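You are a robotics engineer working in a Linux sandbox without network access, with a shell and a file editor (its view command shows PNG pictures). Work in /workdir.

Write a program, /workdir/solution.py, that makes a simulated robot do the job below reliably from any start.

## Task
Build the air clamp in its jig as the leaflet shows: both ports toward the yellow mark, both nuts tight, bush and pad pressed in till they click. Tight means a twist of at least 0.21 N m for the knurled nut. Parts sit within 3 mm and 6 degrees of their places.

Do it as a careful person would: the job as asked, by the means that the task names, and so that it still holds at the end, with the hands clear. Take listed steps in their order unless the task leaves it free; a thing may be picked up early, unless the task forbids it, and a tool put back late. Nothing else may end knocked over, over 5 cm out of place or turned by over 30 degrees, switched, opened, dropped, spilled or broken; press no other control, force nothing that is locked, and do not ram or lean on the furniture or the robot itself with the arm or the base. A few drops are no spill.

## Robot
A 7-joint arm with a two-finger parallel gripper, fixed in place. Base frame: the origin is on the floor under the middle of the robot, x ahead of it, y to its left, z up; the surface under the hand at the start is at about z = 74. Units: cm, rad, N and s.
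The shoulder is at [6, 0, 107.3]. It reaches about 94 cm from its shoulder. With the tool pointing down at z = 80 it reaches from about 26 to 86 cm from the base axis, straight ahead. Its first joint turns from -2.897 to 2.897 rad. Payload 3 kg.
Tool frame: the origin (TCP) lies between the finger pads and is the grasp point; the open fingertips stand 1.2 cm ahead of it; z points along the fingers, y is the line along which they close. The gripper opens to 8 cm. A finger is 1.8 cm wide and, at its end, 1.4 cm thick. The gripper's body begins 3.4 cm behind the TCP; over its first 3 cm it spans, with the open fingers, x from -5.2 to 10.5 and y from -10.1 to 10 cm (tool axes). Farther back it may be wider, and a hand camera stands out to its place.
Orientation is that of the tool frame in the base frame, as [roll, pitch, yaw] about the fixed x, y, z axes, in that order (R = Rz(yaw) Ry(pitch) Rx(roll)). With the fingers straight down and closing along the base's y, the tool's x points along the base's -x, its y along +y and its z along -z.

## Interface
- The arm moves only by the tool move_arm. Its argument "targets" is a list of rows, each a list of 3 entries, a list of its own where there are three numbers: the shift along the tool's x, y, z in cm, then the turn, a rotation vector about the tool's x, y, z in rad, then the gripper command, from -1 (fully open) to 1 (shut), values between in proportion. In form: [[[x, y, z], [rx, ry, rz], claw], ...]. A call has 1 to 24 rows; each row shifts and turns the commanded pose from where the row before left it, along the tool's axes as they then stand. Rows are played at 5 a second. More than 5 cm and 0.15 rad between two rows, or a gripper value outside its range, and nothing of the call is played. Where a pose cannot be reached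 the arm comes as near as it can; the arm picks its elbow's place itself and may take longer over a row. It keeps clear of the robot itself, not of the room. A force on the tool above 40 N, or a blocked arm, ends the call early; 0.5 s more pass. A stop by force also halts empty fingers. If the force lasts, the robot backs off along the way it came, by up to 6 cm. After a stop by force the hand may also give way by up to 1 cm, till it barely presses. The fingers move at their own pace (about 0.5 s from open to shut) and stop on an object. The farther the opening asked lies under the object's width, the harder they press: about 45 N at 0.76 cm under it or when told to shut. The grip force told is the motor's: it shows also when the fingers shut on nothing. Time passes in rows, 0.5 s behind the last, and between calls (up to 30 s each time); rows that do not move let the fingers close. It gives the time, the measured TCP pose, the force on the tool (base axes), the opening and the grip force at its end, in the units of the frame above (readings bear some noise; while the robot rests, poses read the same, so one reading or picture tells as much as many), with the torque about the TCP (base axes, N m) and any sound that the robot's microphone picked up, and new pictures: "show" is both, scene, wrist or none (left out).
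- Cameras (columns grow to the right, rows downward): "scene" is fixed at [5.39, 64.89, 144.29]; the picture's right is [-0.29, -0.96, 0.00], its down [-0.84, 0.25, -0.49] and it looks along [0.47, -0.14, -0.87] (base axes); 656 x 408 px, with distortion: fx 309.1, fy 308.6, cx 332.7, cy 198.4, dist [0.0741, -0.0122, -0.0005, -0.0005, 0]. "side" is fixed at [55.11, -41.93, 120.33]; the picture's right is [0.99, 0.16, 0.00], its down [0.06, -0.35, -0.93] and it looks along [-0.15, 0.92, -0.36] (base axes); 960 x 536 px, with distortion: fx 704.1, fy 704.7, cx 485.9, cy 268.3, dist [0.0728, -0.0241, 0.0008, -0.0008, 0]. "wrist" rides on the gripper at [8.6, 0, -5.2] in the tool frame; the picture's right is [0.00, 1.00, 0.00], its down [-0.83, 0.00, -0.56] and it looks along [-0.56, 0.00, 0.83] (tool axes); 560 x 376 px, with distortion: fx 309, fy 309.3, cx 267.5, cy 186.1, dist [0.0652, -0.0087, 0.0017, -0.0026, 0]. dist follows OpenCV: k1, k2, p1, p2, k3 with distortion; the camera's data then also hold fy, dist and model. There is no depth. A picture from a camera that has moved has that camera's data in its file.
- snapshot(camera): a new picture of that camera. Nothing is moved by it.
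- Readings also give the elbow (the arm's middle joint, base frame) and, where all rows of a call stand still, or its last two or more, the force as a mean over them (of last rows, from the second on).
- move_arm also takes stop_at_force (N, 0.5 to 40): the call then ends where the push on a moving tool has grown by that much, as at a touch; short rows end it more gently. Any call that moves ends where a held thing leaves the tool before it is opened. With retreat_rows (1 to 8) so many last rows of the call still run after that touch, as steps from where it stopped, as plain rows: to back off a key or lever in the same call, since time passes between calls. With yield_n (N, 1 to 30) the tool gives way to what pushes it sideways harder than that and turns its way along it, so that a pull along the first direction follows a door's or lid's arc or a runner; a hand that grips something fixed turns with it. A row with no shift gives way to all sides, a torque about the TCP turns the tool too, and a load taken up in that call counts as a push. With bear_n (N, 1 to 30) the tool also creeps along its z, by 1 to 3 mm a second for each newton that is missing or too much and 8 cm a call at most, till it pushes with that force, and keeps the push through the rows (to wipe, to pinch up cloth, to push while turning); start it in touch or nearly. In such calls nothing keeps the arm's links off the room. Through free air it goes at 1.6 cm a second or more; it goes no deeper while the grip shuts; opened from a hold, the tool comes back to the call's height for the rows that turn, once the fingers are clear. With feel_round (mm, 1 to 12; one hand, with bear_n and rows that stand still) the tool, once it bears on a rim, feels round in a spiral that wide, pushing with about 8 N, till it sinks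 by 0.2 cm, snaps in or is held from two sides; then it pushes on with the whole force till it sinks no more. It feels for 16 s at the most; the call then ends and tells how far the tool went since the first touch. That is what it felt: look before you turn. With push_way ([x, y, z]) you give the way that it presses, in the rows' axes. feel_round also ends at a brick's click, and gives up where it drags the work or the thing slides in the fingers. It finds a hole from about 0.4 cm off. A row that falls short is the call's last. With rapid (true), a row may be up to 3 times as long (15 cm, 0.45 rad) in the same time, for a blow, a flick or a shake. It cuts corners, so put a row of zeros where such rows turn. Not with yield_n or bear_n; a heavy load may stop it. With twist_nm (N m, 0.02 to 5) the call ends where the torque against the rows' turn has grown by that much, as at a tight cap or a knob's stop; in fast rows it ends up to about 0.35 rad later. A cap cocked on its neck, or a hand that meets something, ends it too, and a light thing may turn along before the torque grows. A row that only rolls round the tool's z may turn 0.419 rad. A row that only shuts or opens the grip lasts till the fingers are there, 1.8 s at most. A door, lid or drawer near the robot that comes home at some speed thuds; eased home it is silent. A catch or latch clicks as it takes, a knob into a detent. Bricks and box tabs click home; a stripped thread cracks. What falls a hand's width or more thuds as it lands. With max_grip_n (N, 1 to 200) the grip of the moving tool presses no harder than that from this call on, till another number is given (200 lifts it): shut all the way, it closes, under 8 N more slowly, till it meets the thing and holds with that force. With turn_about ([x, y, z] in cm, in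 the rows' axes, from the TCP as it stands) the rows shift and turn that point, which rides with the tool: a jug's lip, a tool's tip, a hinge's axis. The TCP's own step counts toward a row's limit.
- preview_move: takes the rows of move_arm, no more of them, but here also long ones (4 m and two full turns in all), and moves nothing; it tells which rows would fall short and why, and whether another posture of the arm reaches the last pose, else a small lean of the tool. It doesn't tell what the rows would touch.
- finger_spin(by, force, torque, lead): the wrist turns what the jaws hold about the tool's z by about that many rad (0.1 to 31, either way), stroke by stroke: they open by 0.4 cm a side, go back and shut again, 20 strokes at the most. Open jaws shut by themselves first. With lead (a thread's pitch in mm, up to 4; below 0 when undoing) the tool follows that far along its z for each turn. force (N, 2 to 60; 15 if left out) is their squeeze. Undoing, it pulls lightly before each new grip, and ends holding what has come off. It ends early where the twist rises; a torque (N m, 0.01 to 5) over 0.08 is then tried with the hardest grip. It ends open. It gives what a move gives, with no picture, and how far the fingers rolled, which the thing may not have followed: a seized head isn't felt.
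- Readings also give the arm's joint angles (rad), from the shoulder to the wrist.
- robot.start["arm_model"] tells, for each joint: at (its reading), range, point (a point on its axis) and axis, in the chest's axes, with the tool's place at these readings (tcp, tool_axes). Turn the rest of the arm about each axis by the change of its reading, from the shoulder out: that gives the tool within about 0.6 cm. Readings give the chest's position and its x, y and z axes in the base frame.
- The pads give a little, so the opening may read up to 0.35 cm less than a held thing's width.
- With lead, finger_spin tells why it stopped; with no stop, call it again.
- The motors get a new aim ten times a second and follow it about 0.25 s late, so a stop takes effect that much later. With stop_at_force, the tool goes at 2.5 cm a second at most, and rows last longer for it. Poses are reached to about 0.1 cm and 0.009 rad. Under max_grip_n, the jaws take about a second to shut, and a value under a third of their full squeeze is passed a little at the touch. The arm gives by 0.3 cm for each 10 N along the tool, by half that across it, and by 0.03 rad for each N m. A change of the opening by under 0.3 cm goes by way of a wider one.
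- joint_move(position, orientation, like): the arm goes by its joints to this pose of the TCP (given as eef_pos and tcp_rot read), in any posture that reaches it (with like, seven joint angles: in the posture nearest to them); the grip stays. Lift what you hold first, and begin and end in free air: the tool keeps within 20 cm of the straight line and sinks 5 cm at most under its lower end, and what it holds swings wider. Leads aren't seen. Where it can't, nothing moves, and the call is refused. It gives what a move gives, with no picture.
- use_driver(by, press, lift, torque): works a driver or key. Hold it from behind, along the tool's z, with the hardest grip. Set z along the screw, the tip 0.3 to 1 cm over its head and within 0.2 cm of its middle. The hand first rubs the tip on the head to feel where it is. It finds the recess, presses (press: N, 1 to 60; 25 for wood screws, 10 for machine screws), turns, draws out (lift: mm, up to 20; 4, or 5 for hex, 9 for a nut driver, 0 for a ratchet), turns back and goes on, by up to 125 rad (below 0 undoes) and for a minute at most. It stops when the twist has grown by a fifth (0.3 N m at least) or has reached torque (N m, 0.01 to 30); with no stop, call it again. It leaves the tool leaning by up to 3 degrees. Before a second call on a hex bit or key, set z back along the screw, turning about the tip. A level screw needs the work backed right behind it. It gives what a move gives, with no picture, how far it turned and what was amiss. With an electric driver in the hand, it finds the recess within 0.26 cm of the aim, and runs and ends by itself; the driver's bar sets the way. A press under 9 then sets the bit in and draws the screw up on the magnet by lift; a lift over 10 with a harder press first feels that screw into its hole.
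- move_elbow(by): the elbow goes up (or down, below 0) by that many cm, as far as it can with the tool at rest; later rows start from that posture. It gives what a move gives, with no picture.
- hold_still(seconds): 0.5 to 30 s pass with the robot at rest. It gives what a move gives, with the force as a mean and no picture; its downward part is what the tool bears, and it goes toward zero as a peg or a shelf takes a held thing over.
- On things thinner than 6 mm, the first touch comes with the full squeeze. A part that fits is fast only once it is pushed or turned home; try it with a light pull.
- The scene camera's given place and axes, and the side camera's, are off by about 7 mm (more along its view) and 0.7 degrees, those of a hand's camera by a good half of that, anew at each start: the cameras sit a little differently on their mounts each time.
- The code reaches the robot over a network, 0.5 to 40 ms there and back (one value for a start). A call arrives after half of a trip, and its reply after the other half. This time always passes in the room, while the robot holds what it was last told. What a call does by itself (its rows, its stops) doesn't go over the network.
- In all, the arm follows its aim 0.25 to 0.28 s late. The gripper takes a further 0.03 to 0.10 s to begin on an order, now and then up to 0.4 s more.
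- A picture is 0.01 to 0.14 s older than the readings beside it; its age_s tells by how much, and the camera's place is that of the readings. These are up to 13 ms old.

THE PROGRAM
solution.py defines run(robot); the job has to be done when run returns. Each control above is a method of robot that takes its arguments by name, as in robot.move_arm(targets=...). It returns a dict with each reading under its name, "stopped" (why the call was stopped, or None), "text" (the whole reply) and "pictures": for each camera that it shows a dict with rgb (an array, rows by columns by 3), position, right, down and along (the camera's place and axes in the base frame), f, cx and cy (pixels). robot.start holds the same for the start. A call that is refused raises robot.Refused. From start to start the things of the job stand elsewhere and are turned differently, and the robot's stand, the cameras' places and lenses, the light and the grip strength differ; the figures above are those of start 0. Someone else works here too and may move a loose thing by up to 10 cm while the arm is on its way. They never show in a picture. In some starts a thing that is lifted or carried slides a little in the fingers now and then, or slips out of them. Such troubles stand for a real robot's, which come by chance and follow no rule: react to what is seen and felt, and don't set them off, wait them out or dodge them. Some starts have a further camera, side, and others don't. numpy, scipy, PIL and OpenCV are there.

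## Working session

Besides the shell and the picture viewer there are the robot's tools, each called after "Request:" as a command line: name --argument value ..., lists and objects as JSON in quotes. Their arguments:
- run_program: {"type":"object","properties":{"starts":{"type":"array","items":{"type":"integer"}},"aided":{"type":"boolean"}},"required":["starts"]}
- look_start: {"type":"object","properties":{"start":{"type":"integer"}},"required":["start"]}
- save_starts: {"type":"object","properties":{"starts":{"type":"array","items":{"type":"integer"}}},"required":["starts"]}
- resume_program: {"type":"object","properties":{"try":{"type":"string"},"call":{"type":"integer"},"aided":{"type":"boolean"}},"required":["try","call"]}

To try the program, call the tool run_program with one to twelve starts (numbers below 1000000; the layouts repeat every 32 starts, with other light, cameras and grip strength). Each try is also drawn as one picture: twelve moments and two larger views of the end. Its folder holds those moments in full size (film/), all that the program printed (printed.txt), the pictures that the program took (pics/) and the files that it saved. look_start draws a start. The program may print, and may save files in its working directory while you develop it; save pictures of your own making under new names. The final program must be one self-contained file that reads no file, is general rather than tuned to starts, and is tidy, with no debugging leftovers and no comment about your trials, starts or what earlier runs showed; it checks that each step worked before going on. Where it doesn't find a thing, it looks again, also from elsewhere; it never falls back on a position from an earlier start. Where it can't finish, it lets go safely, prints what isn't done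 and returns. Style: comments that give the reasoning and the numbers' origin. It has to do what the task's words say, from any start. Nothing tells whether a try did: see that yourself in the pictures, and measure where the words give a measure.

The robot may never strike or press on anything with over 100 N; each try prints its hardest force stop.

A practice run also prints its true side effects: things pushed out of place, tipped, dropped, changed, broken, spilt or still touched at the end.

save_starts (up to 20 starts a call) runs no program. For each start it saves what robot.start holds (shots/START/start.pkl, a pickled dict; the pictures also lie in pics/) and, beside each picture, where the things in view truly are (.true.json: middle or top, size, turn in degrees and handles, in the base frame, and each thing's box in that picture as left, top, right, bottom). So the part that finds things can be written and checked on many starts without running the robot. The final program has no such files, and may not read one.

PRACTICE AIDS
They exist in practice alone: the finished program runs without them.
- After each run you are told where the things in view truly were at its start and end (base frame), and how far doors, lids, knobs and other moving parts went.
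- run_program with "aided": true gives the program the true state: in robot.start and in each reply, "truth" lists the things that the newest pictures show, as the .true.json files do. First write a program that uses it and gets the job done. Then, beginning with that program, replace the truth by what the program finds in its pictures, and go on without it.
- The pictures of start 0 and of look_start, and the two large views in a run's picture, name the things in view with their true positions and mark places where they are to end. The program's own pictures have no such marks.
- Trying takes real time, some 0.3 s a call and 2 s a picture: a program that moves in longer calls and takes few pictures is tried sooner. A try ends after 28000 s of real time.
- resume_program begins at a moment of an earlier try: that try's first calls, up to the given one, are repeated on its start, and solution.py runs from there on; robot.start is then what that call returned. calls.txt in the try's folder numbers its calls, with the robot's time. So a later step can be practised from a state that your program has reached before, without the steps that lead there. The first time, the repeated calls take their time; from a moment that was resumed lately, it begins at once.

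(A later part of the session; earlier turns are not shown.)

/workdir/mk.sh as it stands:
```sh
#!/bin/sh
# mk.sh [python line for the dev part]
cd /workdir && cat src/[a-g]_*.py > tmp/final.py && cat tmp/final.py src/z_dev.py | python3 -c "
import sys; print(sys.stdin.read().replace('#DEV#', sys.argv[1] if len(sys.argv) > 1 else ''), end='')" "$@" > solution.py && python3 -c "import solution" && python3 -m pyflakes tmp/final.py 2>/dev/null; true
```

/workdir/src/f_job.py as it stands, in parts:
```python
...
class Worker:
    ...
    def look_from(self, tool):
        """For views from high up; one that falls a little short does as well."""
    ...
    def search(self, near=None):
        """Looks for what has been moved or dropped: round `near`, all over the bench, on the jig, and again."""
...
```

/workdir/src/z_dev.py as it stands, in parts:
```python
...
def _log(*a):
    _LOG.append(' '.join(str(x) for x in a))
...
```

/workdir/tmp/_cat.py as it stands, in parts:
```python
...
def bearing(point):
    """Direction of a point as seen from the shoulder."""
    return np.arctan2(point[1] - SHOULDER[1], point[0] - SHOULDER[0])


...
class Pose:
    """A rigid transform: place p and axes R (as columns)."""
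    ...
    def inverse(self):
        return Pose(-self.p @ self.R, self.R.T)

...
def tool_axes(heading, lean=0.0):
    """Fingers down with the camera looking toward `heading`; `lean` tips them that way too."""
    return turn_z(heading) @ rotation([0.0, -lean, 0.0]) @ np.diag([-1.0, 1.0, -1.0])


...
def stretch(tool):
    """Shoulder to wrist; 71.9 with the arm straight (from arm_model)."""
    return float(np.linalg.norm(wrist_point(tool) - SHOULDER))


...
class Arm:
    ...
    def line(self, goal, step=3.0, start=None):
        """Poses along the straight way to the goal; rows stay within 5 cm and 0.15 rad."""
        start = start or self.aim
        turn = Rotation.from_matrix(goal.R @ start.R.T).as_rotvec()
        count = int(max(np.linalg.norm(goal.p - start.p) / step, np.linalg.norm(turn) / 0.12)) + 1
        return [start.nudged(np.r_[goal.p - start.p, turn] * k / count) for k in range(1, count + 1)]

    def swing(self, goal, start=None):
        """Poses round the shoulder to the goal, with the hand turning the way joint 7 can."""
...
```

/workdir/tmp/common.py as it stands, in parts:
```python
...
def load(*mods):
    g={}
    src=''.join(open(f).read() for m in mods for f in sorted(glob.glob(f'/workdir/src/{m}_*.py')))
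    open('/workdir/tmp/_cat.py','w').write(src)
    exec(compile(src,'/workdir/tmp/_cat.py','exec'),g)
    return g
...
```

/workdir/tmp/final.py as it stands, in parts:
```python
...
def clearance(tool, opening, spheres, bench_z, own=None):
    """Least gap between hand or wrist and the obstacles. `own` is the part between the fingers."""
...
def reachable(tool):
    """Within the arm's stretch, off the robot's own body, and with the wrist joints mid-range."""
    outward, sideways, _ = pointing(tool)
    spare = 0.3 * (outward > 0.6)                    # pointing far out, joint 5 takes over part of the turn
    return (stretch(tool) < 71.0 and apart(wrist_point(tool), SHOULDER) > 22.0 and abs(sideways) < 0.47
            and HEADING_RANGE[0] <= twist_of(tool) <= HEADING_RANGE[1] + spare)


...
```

```bash
cd /workdir && awk '/^> attempt first ring/{f=1} f' runs/026_start65/log.txt | cut -c1-270 | head -150
```

```text
> attempt first ring @30
> make_room ring 0.25 
< make_room  
> pick ring 
   #31 t94 move_arm 2  -> -4.37 -0.03 91.65  F[ 0.  0. -0.]  op 1.37  aim[-0.    0.07  0.06]
   #32 t97 move_arm 10  -> 10.62 -20.02 91.57  F[-0. -0. -0.]  op 3.93  aim[-0.01 -0.1   0.14]
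   #33 t99 move_arm 9 {'show': 'wrist'} -> 10.69 -20.12 82.56  F[-0.  1.  0.]  op 3.93  aim[-0.08 -0.01  0.05]
      fit v19/1 ring (10.63 -20.42 74.02 | yaw 45.2 tilt 0.0 0.0) d[-0.    0.02  0.  ] sup 0.85/1.00 
   #34 t104 move_arm 20 {'stop_at_force': 6.0, 'show': 'wrist'} -> 10.61 -20.14 75.63  F[0. 0. 0.]  op 3.93  aim[-0.02  0.03 -0.02]
      fit v20/2 ring (10.61 -20.41 74.02 | yaw 45.3 tilt 0.0 0.0) d[-0.01  0.01  0.  ] sup 0.97/1.00 
   #35 t105 move_arm 3  -> 10.61 -20.14 75.63  F[ 0.  0. -0.]  op 2.85  aim[-0.02  0.03 -0.02]
   #36 t107 move_arm 7 {'show': 'wrist'} -> 10.52 -20.14 78.66  F[-1. -1. -0.]  op 2.85  aim[ 0.08  0.03 -0.05]
      fit v21/1 ring (10.51 -20.37 77.07 | yaw 45.3 tilt -0.3 -1.9) d[-0.02  0.   -0.04] sup 0.95/0.82 hand [-1.04  0.02  1.22]
      fit v21/1 ring (10.50 -20.39 77.05 | yaw 45.3 tilt 0.0 -0.1) d[-0.02  0.01 -0.02] sup 0.98/0.81 hand [-1.05  0.04  1.24]
< pick held (10.50 -20.39 77.05 | yaw 45.3 tilt 0.0 -0.1) 
> line_up 78.25 
   #37 t109 move_arm 7  -> 10.52 -20.11 92.97  F[-0. -0. -0.]  op 2.85  aim[ 0.08 -0.   -0.12]
   #38 t115 move_arm 24  -> 2.26 -2.98 92.87  F[ 0.  0. -0.]  op 2.85  aim[-0.08  0.01 -0.02]
   #39 t116 move_arm 6  -> -0.08 -0.27 92.81  F[-1.  0.  0.]  op 2.85  aim[0.07 0.03 0.04]
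   elbow [27.25, 0.73, 131.77] -> [27.64, 0.75, 132.01] [-0.229, 0.513, 0.771, 1.997, -2.826, 0.04, -0.78] -> [-0.227, 0.511, 0.77, 1.997, -2.824, 0.04, -0.782]
   #40 t117 move_elbow 0 {'by': 20.0} -> -0.12 -0.28 92.78  F[-1.  0.  0.] h-1.57 Mz0.00 op 2.85 out of reach, approached as far as the arm can: row 1 aim[0.11 0.04 0.07]
   #41 t120 move_arm 10 {'show': 'wrist'} -> -0.15 -0.22 82.75  F[-1.  0.  0.]  op 2.85  aim[ 0.13 -0.02  0.1 ]
      fit v22/1 ring (-0.11 0.01 81.12 | yaw -140.0 tilt -0.0 2.3) d[-0.02 -0.01  0.  ] sup 0.94/0.82 hand [-1.07  0.02  1.25]
      fit v22/1 ring (-0.12 0.03 81.14 | yaw -140.0 tilt -0.0 0.1) d[ 0.01 -0.01  0.01] sup 0.95/0.81 hand [-1.04  0.02  1.25]
      fit v22/1 rear block (0.06 -0.00 75.05 | yaw -0.1 tilt 0.0 0.0) d[ 0.02 -0.03  0.  ] sup 0.95/0.45 
   #42 t122 move_arm 12 {'stop_at_force': 6.0, 'show': 'wrist'} -> -0.00 -0.36 80.47  F[-0.  0.  2.]  op 0.01 stopped in row 9: the force on the tool changed by as much as was asked; the commanded pose now lies on the row's line, as far along as the tool got 
!! line_up the ring touched something above its place
> let_go 0.20 
   #43 t123 move_arm 2  -> -0.00 -0.36 80.46  F[-1. -0. -0.]  op 3.41  aim[0.02 0.11 0.01]
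   #44 t127 move_arm 17 {'stop_at_force': 10.0, 'show': 'wrist'} -> -0.02 -0.28 85.69  F[ 0. -1.  0.]  op 3.41  aim[ 0.04  0.02 -0.22]
> confirm ring 
      fit v23/1 ring (0.07 0.03 77.65 | yaw -0.0 tilt 0.0 0.0) d[ 0.03  0.02 -0.  ] sup 0.41/0.81 
   #45 t131 move_arm 10  -> 0.07 -0.34 109.01  F[0. 1. 1.]  op 3.41  aim[-0.06  0.09  0.01]
   elbow [18.7, 4.95, 136.98] -> [8.39, 2.15, 139.77] [0.318, 0.178, 0.099, 1.888, -2.335, -0.37, -1.035] -> [0.56, -0.157, 0.037, 2.201, 0.009, 1.096, -0.005]
   #46 t134 joint_move 0  -> -2.02 -11.60 108.96  F[-1.  0. -0.] h1.38 Mz-0.02 op 3.41  aim[ 2.03 11.34  0.06]
   #47 t136 move_arm 2  -> -2.01 -11.63 109.04  F[ 0. -0.  0.]  op 3.41  aim[-0.01  0.04 -0.08]
   #48 t138 move_arm 8  -> -0.57 0.81 95.91  F[ 0. -0. -0.]  op 3.41  aim[ 0.05  0.24 -0.22]
   #49 t140 move_arm 4 {'show': 'wrist'} -> -0.56 0.80 95.95  F[0. 0. 1.]  op 3.41  aim[ 0.04  0.25 -0.26]
      fit v24/2 ring (0.21 0.00 77.64 | yaw -0.0 tilt 0.0 0.0) d[ 0.07 -0.12 -0.  ] sup 0.35/0.88 
   #50 t140 move_arm 2  -> -0.57 0.80 95.94  F[0. 0. 0.]  op 3.41  aim[ 0.02  0.08 -0.07]
   #51 t144 move_arm 16  -> -0.83 -0.54 95.62  F[0. 0. 0.]  op 3.41  aim[ 0.03 -0.08  0.07]
   #52 t146 move_arm 4 {'show': 'wrist'} -> -0.84 -0.53 95.60  F[ 0. -1.  0.]  op 3.41  aim[ 0.04 -0.09  0.09]
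      fit v25/3 ring (0.25 0.01 77.64 | yaw -0.0 tilt 0.0 0.0) d[ 0.03 -0.03 -0.  ] sup 0.49/0.90 
> attempt barrel @52
> make_room barrel 0.25 
< make_room  
> pick barrel 
   #53 t147 move_arm 2  -> -0.84 -0.53 95.60  F[-0.  1.  0.]  op 3.41  aim[ 0.01 -0.03  0.03]
   #54 t150 move_arm 12  -> -15.55 12.50 93.98  F[ 0. -1.  0.]  op 5.89  aim[-0.2  -0.05  0.04]
   #55 t152 move_arm 7 {'show': 'wrist'} -> -15.61 12.40 88.43  F[1. 0. 0.]  op 5.89  aim[-0.14  0.05  0.09]
      fit v26/1 barrel (-15.74 12.45 74.02 | yaw 42.0 tilt 0.0 0.0) d[-0.   -0.01  0.  ] sup 0.78/1.00 
   #56 t157 move_arm 20 {'stop_at_force': 6.0, 'show': 'wrist'} -> -15.83 12.63 81.34  F[-1. -1. -1.]  op 5.89  aim[ 0.09 -0.18  0.18]
      fit v27/2 barrel (-15.75 12.46 74.02 | yaw 41.1 tilt 0.0 0.0) d[0.01 0.02 0.  ] sup 0.79/0.81 
   #57 t158 move_arm 3  -> -15.79 12.45 81.49  F[-0.  0. -0.]  op 5.89  aim[ 0.11 -0.11  0.16]
   #58 t159 move_arm 3  -> -15.78 12.44 81.48  F[ 1.  1. -1.]  op 4.63  aim[ 0.11 -0.11  0.17]
   #59 t161 move_arm 7 {'show': 'wrist'} -> -15.94 12.42 84.54  F[ 0. -1. -2.]  op 4.63  aim[ 0.26 -0.09  0.11]
      fit v28/1 barrel (-15.87 12.35 77.17 | yaw 41.1 tilt -0.1 0.1) d[ 0.09  0.06 -0.09] sup 0.90/0.69 hand [0.12 0.02 7.37]
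      fit v28/1 barrel (-15.90 12.38 77.08 | yaw 41.1 tilt -0.3 0.3) d[ 0.04  0.05 -0.  ] sup 0.80/0.70 hand [0.07 0.02 7.46]
< pick held (-15.90 12.38 77.08 | yaw 41.1 tilt -0.3 0.3) 
> line_up 78.44 
   #60 t163 move_arm 7  -> -15.60 12.50 96.87  F[-1.  1.  2.]  op 0.00 stopped in row 7: the held thing left the tool; the commanded pose is now the measured one 
!! line_up stopped on the way: stopped in row 7: the held thing left the tool; the commanded pose is now the measured one
> recover 
> empty_hand 
   #61 t164 move_arm 3  -> -15.61 12.47 96.61  F[-0.  0. -0.]  op 0.00  aim[0.01 0.03 0.26]
> search 
   #62 t165 move_arm 3  -> -15.49 12.45 103.72  F[ 0.  0. -0.]  op 0.00  aim[-0.11  0.04  0.3 ]
   #63 t168 move_arm 13 {'show': 'wrist'} -> -4.36 4.83 103.75  F[-0. -0. -0.]  op 0.00  aim[0.18 0.03 0.27]
   #64 t170 move_arm 7 {'show': 'wrist'} -> -14.88 -1.00 103.97  F[-0.  0. -1.]  op 0.00  aim[0.08 0.14 0.05]
   #65 t172 move_arm 7 {'show': 'wrist'} -> -26.08 3.61 104.15  F[-0. -0.  1.]  op 0.00  aim[ 0.04 -0.05 -0.13]
      find [] -> []
      find ['barrel'] -> []
> examine barrel 
   #66 t174 move_arm 2  -> -26.08 3.61 104.16  F[-0. -0.  1.]  op 0.00  aim[ 0.01 -0.01 -0.05]
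   #67 t177 move_arm 12  -> -24.09 1.85 93.99  F[0. 0. 0.]  op 8.01  aim[-0.07 -0.12  0.03]
   #68 t178 move_arm 4 {'show': 'wrist'} -> -24.01 1.90 93.48  F[ 0.  1. -1.]  op 8.01  aim[-0.15 -0.17 -0.02]
   #69 t179 move_arm 2  -> -24.02 1.91 93.48  F[-1.  0.  0.]  op 8.01  aim[-0.04 -0.06 -0.01]
   #70 t183 move_arm 19  -> -15.94 2.16 93.39  F[ 0.  1. -1.]  op 8.01  aim[-0.06  0.09  0.08]
   #71 t185 move_arm 4 {'show': 'wrist'} -> -15.94 2.16 93.40  F[ 0.  1. -0.]  op 8.01  aim[-0.06  0.09  0.06]
   #72 t186 move_arm 2  -> -15.94 2.16 93.39  F[ 0. -0.  0.]  op 8.01  aim[-0.02  0.03  0.07]
   #73 t190 move_arm 19  -> -19.21 9.73 93.34  F[-0.  0.  0.]  op 8.01  aim[0.1  0.08 0.12]
   elbow [27.64, 15.29, 126.61] -> [26.1, 16.48, 127.16] [0.452, 0.721, 0.578, 1.494, -0.431, 1.054, -2.59] -> [0.552, 0.682, 0.442, 1.501, -0.323, 1.028, -2.646]
   #74 t191 move_elbow 0 {'by': 20.0} -> -19.20 9.74 93.38  F[ 0. -0.  0.] h-1.78 Mz-0.03 op 8.01 out of reach, approached as far as the arm can: row 1 aim[0.08 0.06 0.08]
   #75 t192 move_arm 4 {'show': 'wrist'} -> -19.21 9.73 93.36  F[-0. -1.  0.]  op 8.01  aim[0.1  0.08 0.1 ]
< examine ('barrel', '(-18.07 9.35 76.35 | yaw -124.0 tilt -32.1 -47.5)', 'tilt 1.57 az -2.95') v34
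   #76 t198 move_arm 5  -> -19.43 9.95 104.03  F[-0.  0. -1.]  op 8.01  aim[ 0.25 -0.2  -0.01]
> stand_up barrel 
> make_room barrel 
< make_room  
> pick barrel 
   #77 t199 move_arm 2  -> -19.42 9.96 104.05  F[ 0.  0. -0.]  op 8.01  aim[ 0.24 -0.2  -0.03]
   #78 t204 move_arm 24  -> -21.00 5.66 96.54  F[0. 1. 1.]  op 5.90  aim[ 0.01 -0.07 -0.11]
   #79 t207 move_arm 10  -> -21.50 4.37 94.01  F[ 0. -0.  0.]  op 5.90  aim[-0.   -0.1   0.01]
   #80 t209 move_arm 10 {'show': 'wrist'} -> -21.47 4.38 83.77  F[ 0. -0.  0.]  op 5.90  aim[-0.03 -0.12  0.12]
      fit v35/1 barrel (-18.06 9.32 76.35 | yaw -124.3 tilt -32.3 -47.4) d[-0.02 -0.03  0.  ] sup 0.83/1.00 
   #81 t214 move_arm 20 {'stop_at_force': 6.0, 'show': 'wrist'} -> -21.56 4.20 76.92  F[0. 0. 0.]  op 5.90  aim[ 0.05  0.04 -0.03]
      fit v36/2 barrel (-18.05 9.32 76.35 | yaw -124.4 tilt -32.4 -47.3) d[ 0.01 -0.01  0.  ] sup 0.64/0.70 
   #82 t215 move_arm 3  -> -21.56 4.20 76.92  F[1. 0. 0.]  op 4.60  aim[ 0.05  0.04 -0.03]
   #83 t217 move_arm 7 {'show': 'wrist'} -> -21.45 4.24 80.06  F[-1. -0. -2.]  op 4.60  aim[-0.06  0.01 -0.17]
      fit v37/1 barrel (-18.01 9.31 79.59 | yaw 56.6 tilt -32.4 -47.3) d[ 0.05  0.03 -0.12] sup 0.90/0.68 hand [-5.83  0.03  1.95]
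      fit v37/1 barrel (-17.96 9.37 79.55 | yaw 56.9 tilt -32.3 -47.3) d[-0.02  0.02 -0.06] sup 0.75/0.70 hand [-5.9   0.02  2.01]
< pick held (-18.01 9.31 79.59 | yaw 56.6 tilt -32.4 -47.3) 
> set_down 
   #84 t220 move_arm 7  -> -21.37 4.12 94.36  F[-1. -0. -1.]  op 4.60  aim[-0.14  0.13  0.08]
   #85 t225 move_arm 24  -> -22.35 3.97 94.41  F[-0.  1. -1.]  op 4.60  aim[-0.02  0.1   0.03]
   #86 t229 move_arm 16  -> -22.89 4.13 94.52  F[ 0. -1. -1.]  op 4.60  aim[ 0.03 -0.16 -0.08]
   elbow [36.36, -1.88, 119.13] -> [36.36, -1.88, 119.13] [-0.33, 1.121, 1.3, 2.149, -2.855, 0.679, -1.288] -> [-0.33, 1.119, 1.3, 2.147, -2.852, 0.675, -1.29]
   #87 t230 move_elbow 0 {'by': 20.0} -> -22.91 4.14 94.51  F[ 0. -1. -1.] h-1.40 Mz0.01 op 4.60 out of reach, approached as far as the arm can: row 1 aim[ 0.05 -0.16 -0.07]
   #88 t231 move_arm 11 {'show': 'wrist'} -> -22.86 4.13 93.21  F[-1.  0. -0.]  op 4.60 out of reach, approached as far as the arm can: row 2 (row 2: joint 2, 5 at its end (1 is at the shoulder); short by 1.8 cm and 0.017 rad) aim[  0.01  -0.16 -10.77]
   #89 t233 move_arm 7  -> -22.54 4.08 109.16  F[-0.  0. -1.]  op 4.60  aim[-0.32  0.05 -0.14]
   elbow [36.84, -7.0, 115.38] -> [7.47, 2.91, 139.78] [-0.478, 1.33, 1.649, 2.192, -2.435, 0.782, -1.859] -> [0.846, -0.155, 0.105, 2.196, 0.019, 1.103, -0.016]
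   #90 t238 joint_move 0  -> -19.82 -11.45 109.03  F[ 0.  0. -2.] h1.74 Mz-0.02 op 4.60  aim[-3.04 15.58 -0.01]
   #91 t239 move_arm 2  -> -19.81 -11.43 109.02  F[ 1.  1. -1.]  op 4.60  aim[-0.01 -0.01  0.01]
   #92 t244 move_arm 24  -> -22.25 0.54 97.29  F[ 0. -0. -1.]  op 4.60  aim[0.07 0.07 0.01]
   #93 t249 move_arm 9  -> -22.82 3.81 94.05  F[-1. -0. -1.]  op 4.60  aim[-0.03  0.16 -0.03]
   elbow [38.3, -4.88, 111.95] -> [38.3, -4.88, 111.95] [-0.401, 1.365, 1.363, 2.176, -2.855, 0.749, -1.541] -> [-0.401, 1.363, 1.363, 2.176, -2.854, 0.749, -1.541]
   #94 t250 move_elbow 0 {'by': 20.0} -> -22.83 3.82 94.06  F[-0.  1. -2.] h-1.40 Mz0.05 op 4.60 out of reach, approached as far as the arm can: row 1 aim[-0.02  0.16 -0.04]
   #95 t251 move_arm 11 {'show': 'wrist'} -> -22.74 3.88 94.04  F[ 0.  0. -1.]  op 4.60 out of reach, approached as far as the arm can: row 1 (row 1: joint 5 at its end (1 is at the shoulder); short by 1.5 cm and 0.0 rad) aim[ -0.11   0.09 -11.6 ]
!! set_down stopped on the way: out of reach
!! stand_up stopped on the way: out of reach
!! recover stopped on the way: out of reach
> recover 
> empty_hand 
   #96 t252 move_arm 3  -> -22.76 3.87 94.05  F[-0.  1. -2.]  op 4.60  aim[ 0.02  0.01 -0.01]
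> set_down 
   #97 t254 move_arm 6  -> -22.65 3.71 109.10  F[-1. -1. -1.]  op 4.60  aim[-0.08  0.17 -0.08]
   elbow [35.71, -6.3, 120.42] -> [7.52, 2.7, 139.76] [-0.49, 1.155, 1.611, 2.185, -2.449, 0.695, -1.693] -> [0.874, -0.157, 0.082, 2.197, 0.016, 1.103, -0.012]
   #98 t258 joint_move 0  -> -20.00 -11.56 109.03  F[ 1.  0. -2.] h1.75 Mz-0.03 op 4.60  aim[-2.73 15.44 -0.01]
   #99 t259 move_arm 2  -> -20.00 -11.55 109.02  F[ 1.  0. -0.]  op 4.60  aim[ 0.   -0.01  0.01]
   #100 t265 move_arm 24  -> -22.24 0.79 97.25  F[ 0.  0. -2.]  op 4.60  aim[ 0.   -0.19  0.05]
   #101 t268 move_arm 9  -> -22.72 4.12 94.12  F[ 0.  0. -2.]  op 4.60  aim[-0.13 -0.13 -0.1 ]
   elbow [36.51, -2.19, 118.6] -> [36.17, -2.02, 118.85] [-0.333, 1.134, 1.297, 2.145, -2.857, 0.675, -1.304] -> [-0.332, 1.133, 1.297, 2.145, -2.855, 0.674, -1.306]
   #102 t268 move_elbow 0 {'by': 20.0} -> -22.75 4.14 94.11  F[-0. -0. -0.] h-1.39 Mz0.01 op 4.60 out of reach, approached as far as the arm can: row 1 aim[-0.1  -0.15 -0.09]
   #103 t270 move_arm 11 {'show': 'wrist'} -> -22.75 4.16 92.81  F[-0.  0. -1.]  op 4.60 out of reach, approached as far as the arm can: row 2 (row 2: joint 2, 5 at its end (1 is at the shoulder); short by 1.6 cm and 0.017 rad) aim[ -0.1   -0.17 -10.35]
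   #104 t271 move_arm 7  -> -22.75 4.22 108.75  F[ 0.  1. -1.]  op 4.60  aim[ 0.   -0.06  0.27]
   elbow [37.02, -6.5, 115.4] -> [7.31, 2.96, 140.18] [-0.469, 1.328, 1.642, 2.185, -2.431, 0.785, -1.857] -> [0.852, -0.157, 0.103, 2.199, 0.019, 1.096, -0.016]
   #105 t277 joint_move 0  -> -19.96 -11.46 109.00  F[ 1.  0. -1.] h1.75 Mz0.00 op 4.60  aim[-2.79 15.63  0.02]
   #106 t278 move_arm 2  -> -19.96 -11.48 109.00  F[ 0.  0. -1.]  op 4.60  aim[-0.    0.01  0.  ]
   #107 t283 move_arm 24  -> -22.24 0.52 97.33  F[-1.  1. -1.]  op 4.60  aim[ 0.02  0.1  -0.04]
   #108 t286 move_arm 9  -> -22.87 3.91 94.06  F[-1.  0. -1.]  op 4.60  aim[ 0.01  0.08 -0.04]
   elbow [35.74, -1.36, 120.39] -> [35.95, -1.63, 120.23] [-0.312, 1.07, 1.278, 2.147, -2.847, 0.661, -1.246] -> [-0.314, 1.077, 1.278, 2.149, -2.862, 0.667, -1.239]
   #109 t287 move_elbow 0 {'by': 20.0} -> -22.88 3.91 94.04  F[-0. -1. -1.] h-1.40 Mz-0.02 op 4.60 out of reach, approached as far as the arm can: row 1 aim[ 0.02  0.08 -0.02]
   #110 t288 move_arm 11 {'show': 'wrist'} -> -22.80 3.97 93.19  F[-0.  0. -2.]  op 4.60 out of reach, approached as far as the arm can: row 1 (row 1: joint 5 at its end (1 is at the shoulder); short by 0.7 cm and 0.0 rad) aim[ -0.06   0.02 -10.73]
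!! set_down stopped on the way: out of reach
!! empty_hand stopped on the way: out of reach
!! recover stopped on the way: out of reach
> recover 
> empty_hand 
   #111 t289 move_arm 3  -> -22.81 3.98 93.17  F[ 0.  0. -1.]  op 4.60  aim[ 0.01 -0.01  0.02]
> set_down 
```

View /workdir/runs/026_start65/film.png

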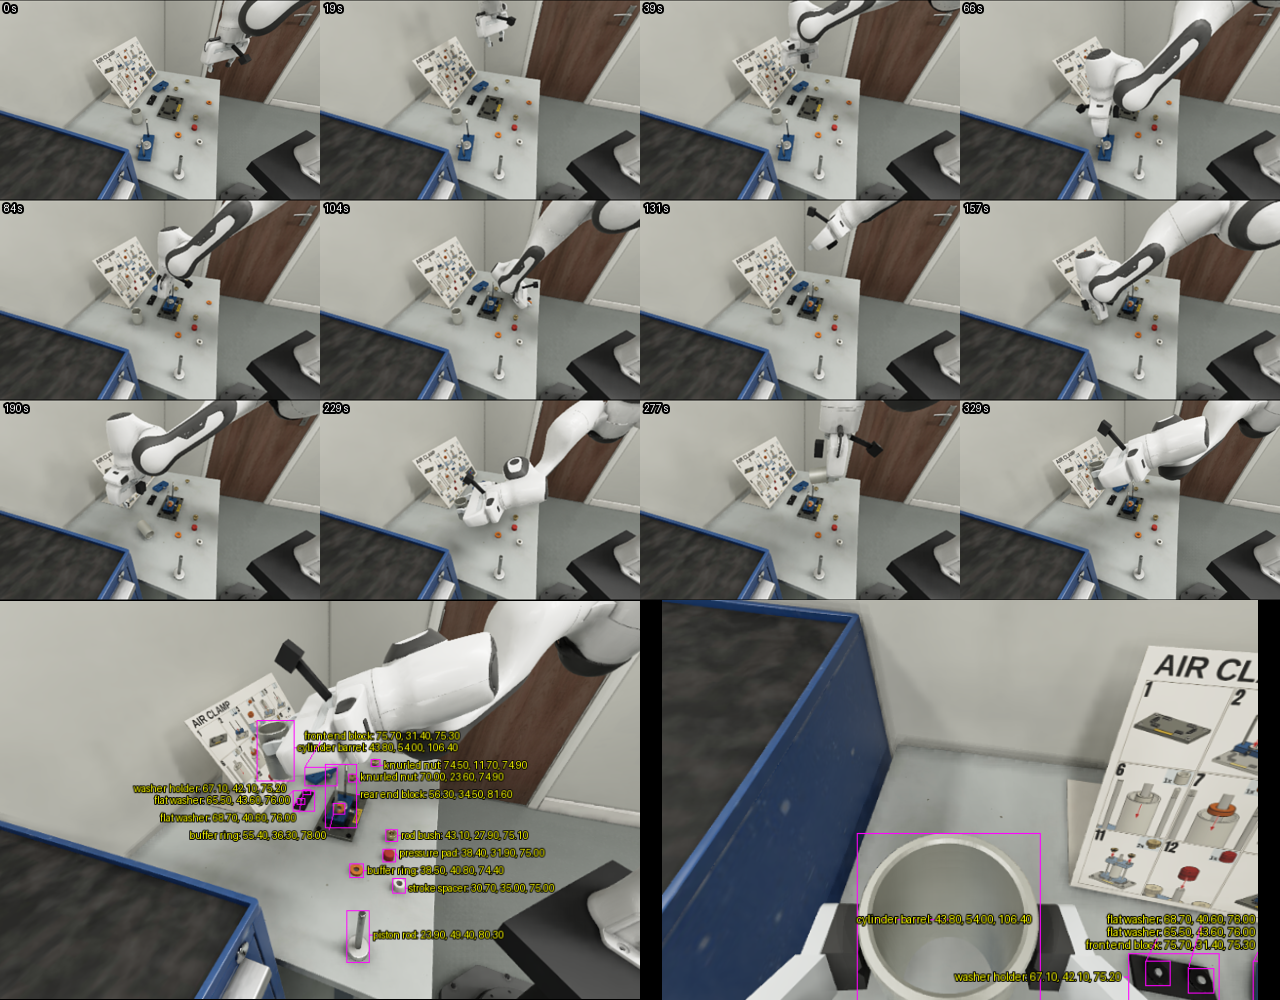

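```bash
cd /workdir && python3 - <<'E'
import glob,re,pickle
for f in sorted(glob.glob('runs/0*/log.txt')):
    L=open(f).read().split('\n'); step=''; last=''
    full=sum(l.startswith('> pick') for l in L)
    ev=[]
    for i,l in enumerate(L):
        if l.startswith('> attempt'): step=l[10:]
        if l.startswith('> '): last=l
        if l.startswith('   #') and ('left the tool' in l):
            ev.append((step,last,re.sub(r' +',' ',l)[:110]))
        m=re.search(r'fit v\d+/1 (\S+ ?\S*) \(.* d\[(.*?)\] sup (\S+)/.* hand',l)
        if m:
            d=[float(x) for x in m.group(2).split()]
            if max(map(abs,d))>0.3 and float(m.group(3))>0.7: ev.append((step,last,'slid',d,m.group(3)))
    if ev:
        print(f.split('/')[1],'picks',full)
        for e in ev: print('    ',*e)
D=pickle.load(open('runs/026_start65/log.pkl','rb'))
s=pickle.load(open(glob.glob('shots/*/start.pkl')[0],'rb'))
print(s['arm_model'])
E
cd tmp; python3 show.py 026_start65 420 22 23 24 25
```

```text
015_start47 picks 17
     first nut @164 > line_up 88.23   #170 t446 move_arm 8 -> 5.51 -15.64 94.61 F[-0. 0. 1.] op 0.00 stopped in row 8: the held thing left the tool
018_start53 picks 3
     drop nut -1.3 3 @14 > set_down  slid [-0.05, 0.36, -0.09] 0.71
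019_start55 picks 5
     drop barrel -0.8 0.5 @71 > set_down   #137 t334 move_arm 7 -> -7.66 -13.59 94.35 F[ 1. -0. 1.] op 0.02 heard: thud, thud | stopped in row 7: the he
022_start47 picks 15
     piston @65 > line_up 85.06   #73 t202 move_arm 7 -> -28.93 -1.58 102.88 F[1. 0. 0.] op 0.03 stopped in row 7: the held thing left the tool
025_start41 picks 0
     w @14 > attempt w @14  #28 t80 move_arm 6 {'show': 'wrist'} -> 9.26 12.62 78.83 F[ 0. -0. -1.] op 0.02 stopped in row 6: the held th
026_start65 picks 4
     barrel @52 > line_up 78.44   #60 t163 move_arm 7 -> -15.60 12.50 96.87 F[-1. 1. 2.] op 0.00 stopped in row 7: the held thing left the tool
026_start70 picks 16
     front block @161 > line_up 91.06  slid [0.36, -0.02, 0.18] 0.81
     second nut @335 > pick nut  slid [0.33, 0.07, -0.2] 0.81
{'at': [1.37881, -0.16685, 0.02199, 2.33176, 0.00436, 0.97669, 1.39783], 'range': [[-2.86234, 2.86234], [-1.72788, 1.72788], [-2.86234, 2.86234], [0.10472, 3.03687], [-2.86234, 2.86234], [-0.57596, 3.12414], [-3.64774, 2.07694]], 'point': [[6.0, 0.0, 0.0], [6.0, 0.0, 0.0], [5.0, -5.15, 31.16], [6.37, 2.87, 32.53], [12.6, 38.77, 17.87], [12.6, 38.77, 17.87], [14.12, 47.44, 7.18]], 'axis': [[0.0, 0.0, 1.0], [-0.9816, 0.1908, 0.0], [-0.0317, -0.1631, 0.9861], [-0.9855, 0.1695, -0.0036], [0.1425, 0.8163, -0.5597], [-0.9851, 0.1719, 0.0], [0.0001, 0.0001, -1.0]], 'slides': [False, False, False, False, False, False, False], 'tcp': [14.12, 47.44, -2.82], 'tool_axes': [[-1.0, -0.0002, -0.0001], [-0.0002, 1.0, 0.0001], [0.0001, 0.0001, -1.0]]}
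```

View /workdir/tmp/o.png

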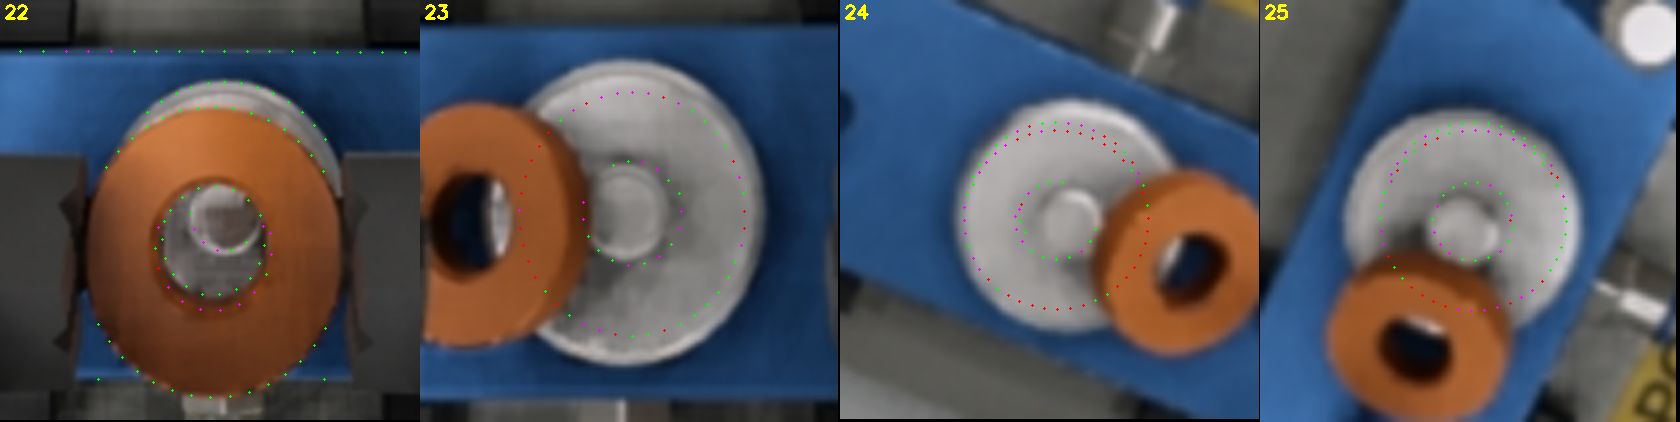

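```bash
cd /workdir && cat >> src/z_dev.py <<'E'
def _map(j):
    arm = j.arm
    b = bearing(j.jig.pose.p)
    j.look_from(Pose(j.over(b, 52, 30).p, tool_axes(b, 0.0)))
    first = True
    for lean in (-1.2, -0.9):
      for r in (42, 50, 58, 66):
        out = []
        for twist in (-1.5, -1.0, -0.5, 0.0, 0.5, 1.0, 1.57, 2.2, 2.7, 3.14):
            goal = Pose(j.over(b, r, 7.0).p, tool_axes(b + twist, lean))
            over = Pose(j.over(b, r, 20.0).p, goal.R)
            sw = arm.swing(over)
            path = [sw[k] for k in np.linspace(0, len(sw) - 1, min(len(sw), 20)).astype(int)] + arm.line(goal, 5.0, over)
            rows, a = [], arm.aim
            for p in path:
                s = a.inverse() @ p; a = p
                rows.append([s.p.tolist(), Rotation.from_matrix(s.R).as_rotvec().tolist(), -1.0])
            t = _time.time(); res = j.robot.preview_move(targets=rows)
            if first: print(res.keys(), res['text'], _time.time() - t); first = False
            _log('MAP', lean, r, twist, reachable(goal), 'stretch %.0f' % stretch(goal), 'clr %.1f' % clearance(goal, 5, np.zeros((0, 4)), j.bench_z), len(rows), res['text'][:400].replace('\n', ' '))
E
./mk.sh "Assembly.steps = lambda self: [('w', partial(_map, self))]"
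```

```text
(no output)
```

Request:
run_program --starts '[65]'

```text
start 65: the program ran to its end; ended at 60 s after 99 calls; force stops 0; side effects: none; picture: runs/027_start65/film.png
truly, at the start (base frame, cm): rear end block middle [39.3, 56.8, 80.6], turned 148.0 degrees; buffer ring middle [38.5, 40.8, 74.4], turned 61.0 degrees; cylinder barrel middle [54.6, 54.9, 78.0], turned -102.0 degrees; piston rod middle [23.9, 49.4, 80.3], turned -35.0 degrees; stroke spacer middle [30.7, 35.0, 75.0], turned -144.0 degrees; buffer ring middle [50.0, 13.0, 74.4], turned -154.0 degrees; front end block middle [75.7, 31.4, 75.3], turned -66.0 degrees; flat washer middle [65.5, 43.6, 76.0], turned -43.0 degrees; flat washer middle [68.7, 40.6, 76.0], turned -43.0 degrees; rod bush middle [43.1, 27.9, 75.1], turned -107.0 degrees; pressure pad middle [38.4, 31.9, 75.0], turned 140.0 degrees; knurled nut middle [70.0, 23.6, 74.9], turned -53.0 degrees; knurled nut middle [74.5, 11.7, 74.9], turned -99.0 degrees; washer holder middle [67.1, 42.1, 75.2], turned -43.0 degrees
truly, at the end (base frame, cm): rear end block middle [39.3, 56.8, 80.6], turned 148.0 degrees; buffer ring middle [38.5, 40.8, 74.4], turned 61.0 degrees; cylinder barrel middle [54.6, 54.9, 78.0], turned -102.0 degrees; piston rod middle [23.9, 49.4, 80.3], turned -35.0 degrees; stroke spacer middle [30.7, 35.0, 75.0], turned -144.0 degrees; buffer ring middle [50.0, 13.0, 74.4], turned -154.0 degrees; front end block middle [75.7, 31.4, 75.3], turned -66.0 degrees; flat washer middle [65.5, 43.6, 76.0], turned -43.0 degrees; flat washer middle [68.7, 40.6, 76.0], turned -43.0 degrees; rod bush middle [43.1, 27.9, 75.1], turned -107.0 degrees; pressure pad middle [38.4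, 31.9, 75.0], turned 140.0 degrees; knurled nut middle [70.0, 23.6, 74.9], turned -53.0 degrees; knurled nut middle [74.5, 11.7, 74.9], turned -99.0 degrees; washer holder middle [67.1, 42.1, 75.2], turned -43.0 degrees
dict_keys(['stopped', 'text', 'every row is in reach', 'pictures']) every row is in reach 0.19139456748962402
```

```bash
cd /workdir && grep MAP runs/027_start65/log.txt | cut -c1-230
```

```text
MAP -1.2 42 -1.5 False stretch 43 clr 3.7 21 every row is in reach
MAP -1.2 42 -1.0 False stretch 51 clr 3.7 18 every row is in reach
MAP -1.2 42 -0.5 True stretch 57 clr 3.7 16 every row is in reach
MAP -1.2 42 0.0 True stretch 59 clr 3.7 15 every row is in reach
MAP -1.2 42 0.5 True stretch 57 clr 3.7 16 every row is in reach
MAP -1.2 42 1.0 False stretch 51 clr 3.7 18 every row is in reach
MAP -1.2 42 1.57 False stretch 43 clr 3.7 22 every row is in reach
MAP -1.2 42 2.2 False stretch 40 clr 3.7 23 every row is in reach
MAP -1.2 42 2.7 True stretch 35 clr 3.7 23 every row is in reach
MAP -1.2 42 3.14 False stretch 33 clr 3.7 23 would fall short: row 20, 21, 22, 23 (row 20: joint 5 at its end (1 is at the shoulder); short by 0.7 cm and 0.157 rad; another posture of the arm reaches the last pose)
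MAP -1.2 50 -1.5 False stretch 50 clr 3.7 21 every row is in reach
MAP -1.2 50 -1.0 False stretch 59 clr 3.7 18 every row is in reach
MAP -1.2 50 -0.5 True stretch 65 clr 3.7 16 every row is in reach
MAP -1.2 50 0.0 True stretch 67 clr 3.7 15 every row is in reach
MAP -1.2 50 0.5 True stretch 65 clr 3.7 16 every row is in reach
MAP -1.2 50 1.0 False stretch 59 clr 3.7 18 every row is in reach
MAP -1.2 50 1.57 False stretch 49 clr 3.7 22 every row is in reach
MAP -1.2 50 2.2 False stretch 45 clr 3.7 23 every row is in reach
MAP -1.2 50 2.7 True stretch 40 clr 3.7 23 every row is in reach
MAP -1.2 50 3.14 True stretch 39 clr 3.7 23 would fall short: row 20, 21, 22, 23 (row 20: joint 5 at its end (1 is at the shoulder); short by 0.2 cm and 0.07 rad; no clear posture reaches the last pose from here; it does with the 
MAP -1.2 58 -1.5 False stretch 57 clr 3.7 21 every row is in reach
MAP -1.2 58 -1.0 False stretch 66 clr 3.7 18 every row is in reach
MAP -1.2 58 -0.5 False stretch 73 clr 3.7 16 would fall short: row 16 (row 16: the arm is stretched; short by 2.1 cm and 0.0 rad; no clear posture reaches the last pose from here; it does with the tool turned by [0.192, 0.017, -0.
MAP -1.2 58 0.0 False stretch 75 clr 3.7 15 would fall short: row 12, 14, 15 (row 12: the arm is stretched; short by 0.8 cm and 0.07 rad; no clear posture reaches the last pose from here; it does with the tool turned by [0.314, -0
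MAP -1.2 58 0.5 False stretch 73 clr 3.7 16 would fall short: row 16 (row 16: the arm is stretched; short by 3.1 cm and 0.0 rad; no clear posture reaches the last pose from here; it does with the tool turned by [-0.087, -0.175, 0.
MAP -1.2 58 1.0 False stretch 66 clr 3.7 18 every row is in reach
MAP -1.2 58 1.57 False stretch 56 clr 3.7 22 every row is in reach
MAP -1.2 58 2.2 False stretch 52 clr 3.7 23 every row is in reach
MAP -1.2 58 2.7 True stretch 47 clr 3.7 23 every row is in reach
MAP -1.2 58 3.14 True stretch 45 clr 3.7 23 would fall short: row 21, 22, 23 (row 21: joint 5 at its end (1 is at the shoulder); short by 4.5 cm and 0.035 rad; no clear posture reaches the last pose from here; it does with the too
MAP -1.2 66 -1.5 False stretch 64 clr 3.7 21 every row is in reach
MAP -1.2 66 -1.0 False stretch 74 clr 3.7 18 would fall short: row 17, 18 (row 17: the arm is stretched; short by 3.1 cm and 0.0 rad; no clear posture reaches the last pose from here; it does with the tool turned by [0.175, -0.07,
MAP -1.2 66 -0.5 False stretch 81 clr 3.7 16 would fall short: row 10, 11, 12, 13, 14, 15, 16 (row 10: the arm is stretched; short by 1.2 cm and 0.087 rad; no clear posture reaches the last pose from here)
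MAP -1.2 66 0.0 False stretch 83 clr 3.7 15 would fall short: row 9, 10, 11, 12, 13, 14, 15 (row 9: the arm is stretched; short by 1.6 cm and 0.105 rad; no clear posture reaches the last pose from here)
MAP -1.2 66 0.5 False stretch 81 clr 3.7 16 would fall short: row 10, 11, 12, 13, 14, 15, 16 (row 10: the arm is stretched; short by 1.2 cm and 0.105 rad; no clear posture reaches the last pose from here)
MAP -1.2 66 1.0 False stretch 74 clr 3.7 18 would fall short: row 17, 18 (row 17: the arm is stretched; short by 3.3 cm and 0.0 rad; no clear posture reaches the last pose from here; it does with the tool turned by [0.0, -0.192, 0
MAP -1.2 66 1.57 False stretch 63 clr 3.7 22 every row is in reach
MAP -1.2 66 2.2 False stretch 58 clr 3.7 23 every row is in reach
MAP -1.2 66 2.7 True stretch 53 clr 3.7 23 every row is in reach
MAP -1.2 66 3.14 True stretch 51 clr 3.7 23 would fall short: row 21, 22, 23 (row 21: joint 5 at its end (1 is at the shoulder); short by 3.8 cm and 0.0 rad; no clear posture reaches the last pose from here; it does with the tool 
MAP -0.9 42 -1.5 False stretch 40 clr 5.7 20 every row is in reach
MAP -0.9 42 -1.0 False stretch 46 clr 5.7 16 every row is in reach
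MAP -0.9 42 -0.5 True stretch 51 clr 5.7 13 every row is in reach
MAP -0.9 42 0.0 True stretch 53 clr 5.7 12 every row is in reach
MAP -0.9 42 0.5 True stretch 51 clr 5.7 13 every row is in reach
MAP -0.9 42 1.0 False stretch 46 clr 5.7 16 every row is in reach
MAP -0.9 42 1.57 False stretch 39 clr 5.7 20 every row is in reach
MAP -0.9 42 2.2 False stretch 34 clr 5.7 23 every row is in reach
MAP -0.9 42 2.7 True stretch 30 clr 5.7 23 every row is in reach
MAP -0.9 42 3.14 False stretch 29 clr 5.7 23 would fall short: row 23 (row 23: joint 5 at its end (1 is at the shoulder); short by 2.5 cm and 0.0 rad; no clear posture reaches the last pose from here; it does with the tool turned 
MAP -0.9 50 -1.5 False stretch 47 clr 5.7 20 every row is in reach
MAP -0.9 50 -1.0 False stretch 54 clr 5.7 16 every row is in reach
MAP -0.9 50 -0.5 True stretch 59 clr 5.7 13 every row is in reach
MAP -0.9 50 0.0 True stretch 61 clr 5.7 12 every row is in reach
MAP -0.9 50 0.5 True stretch 59 clr 5.7 13 every row is in reach
MAP -0.9 50 1.0 False stretch 54 clr 5.7 16 every row is in reach
MAP -0.9 50 1.57 False stretch 46 clr 5.7 20 every row is in reach
MAP -0.9 50 2.2 False stretch 40 clr 5.7 23 every row is in reach
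MAP -0.9 50 2.7 True stretch 36 clr 5.7 23 every row is in reach
MAP -0.9 50 3.14 True stretch 35 clr 5.7 23 every row is in reach
MAP -0.9 58 -1.5 False stretch 54 clr 5.7 20 every row is in reach
MAP -0.9 58 -1.0 False stretch 62 clr 5.7 16 every row is in reach
MAP -0.9 58 -0.5 True stretch 67 clr 5.7 13 every row is in reach
MAP -0.9 58 0.0 True stretch 69 clr 5.7 12 every row is in reach
MAP -0.9 58 0.5 True stretch 67 clr 5.7 13 every row is in reach
MAP -0.9 58 1.0 False stretch 62 clr 5.7 16 every row is in reach
MAP -0.9 58 1.57 False stretch 54 clr 5.7 20 every row is in reach
MAP -0.9 58 2.2 False stretch 47 clr 5.7 23 every row is in reach
MAP -0.9 58 2.7 True stretch 43 clr 5.7 23 every row is in reach
MAP -0.9 58 3.14 True stretch 42 clr 5.7 23 every row is in reach
MAP -0.9 66 -1.5 False stretch 62 clr 5.7 20 every row is in reach
MAP -0.9 66 -1.0 False stretch 69 clr 5.7 16 every row is in reach
MAP -0.9 66 -0.5 False stretch 75 clr 5.7 13 would fall short: row 9, 10, 12, 13 (row 9: the arm is stretched; short by 0.7 cm and 0.035 rad; no clear posture reaches the last pose from here; it does with the tool turned by [0.262
MAP -0.9 66 0.0 False stretch 77 clr 5.7 12 would fall short: row 8, 9, 11, 12 (row 8: the arm is stretched; short by 1.4 cm and 0.07 rad; no clear posture reaches the last pose from here; it does with the tool turned by [0.297, -
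MAP -0.9 66 0.5 False stretch 75 clr 5.7 13 would fall short: row 9, 10, 12, 13 (row 9: the arm is stretched; short by 0.7 cm and 0.035 rad; no clear posture reaches the last pose from here; it does with the tool turned by [0.471,
MAP -0.9 66 1.0 False stretch 69 clr 5.7 16 every row is in reach
MAP -0.9 66 1.57 False stretch 61 clr 5.7 20 every row is in reach
MAP -0.9 66 2.2 False stretch 54 clr 5.7 23 every row is in reach
MAP -0.9 66 2.7 True stretch 50 clr 5.7 23 every row is in reach
MAP -0.9 66 3.14 True stretch 49 clr 5.7 23 every row is in reach
```

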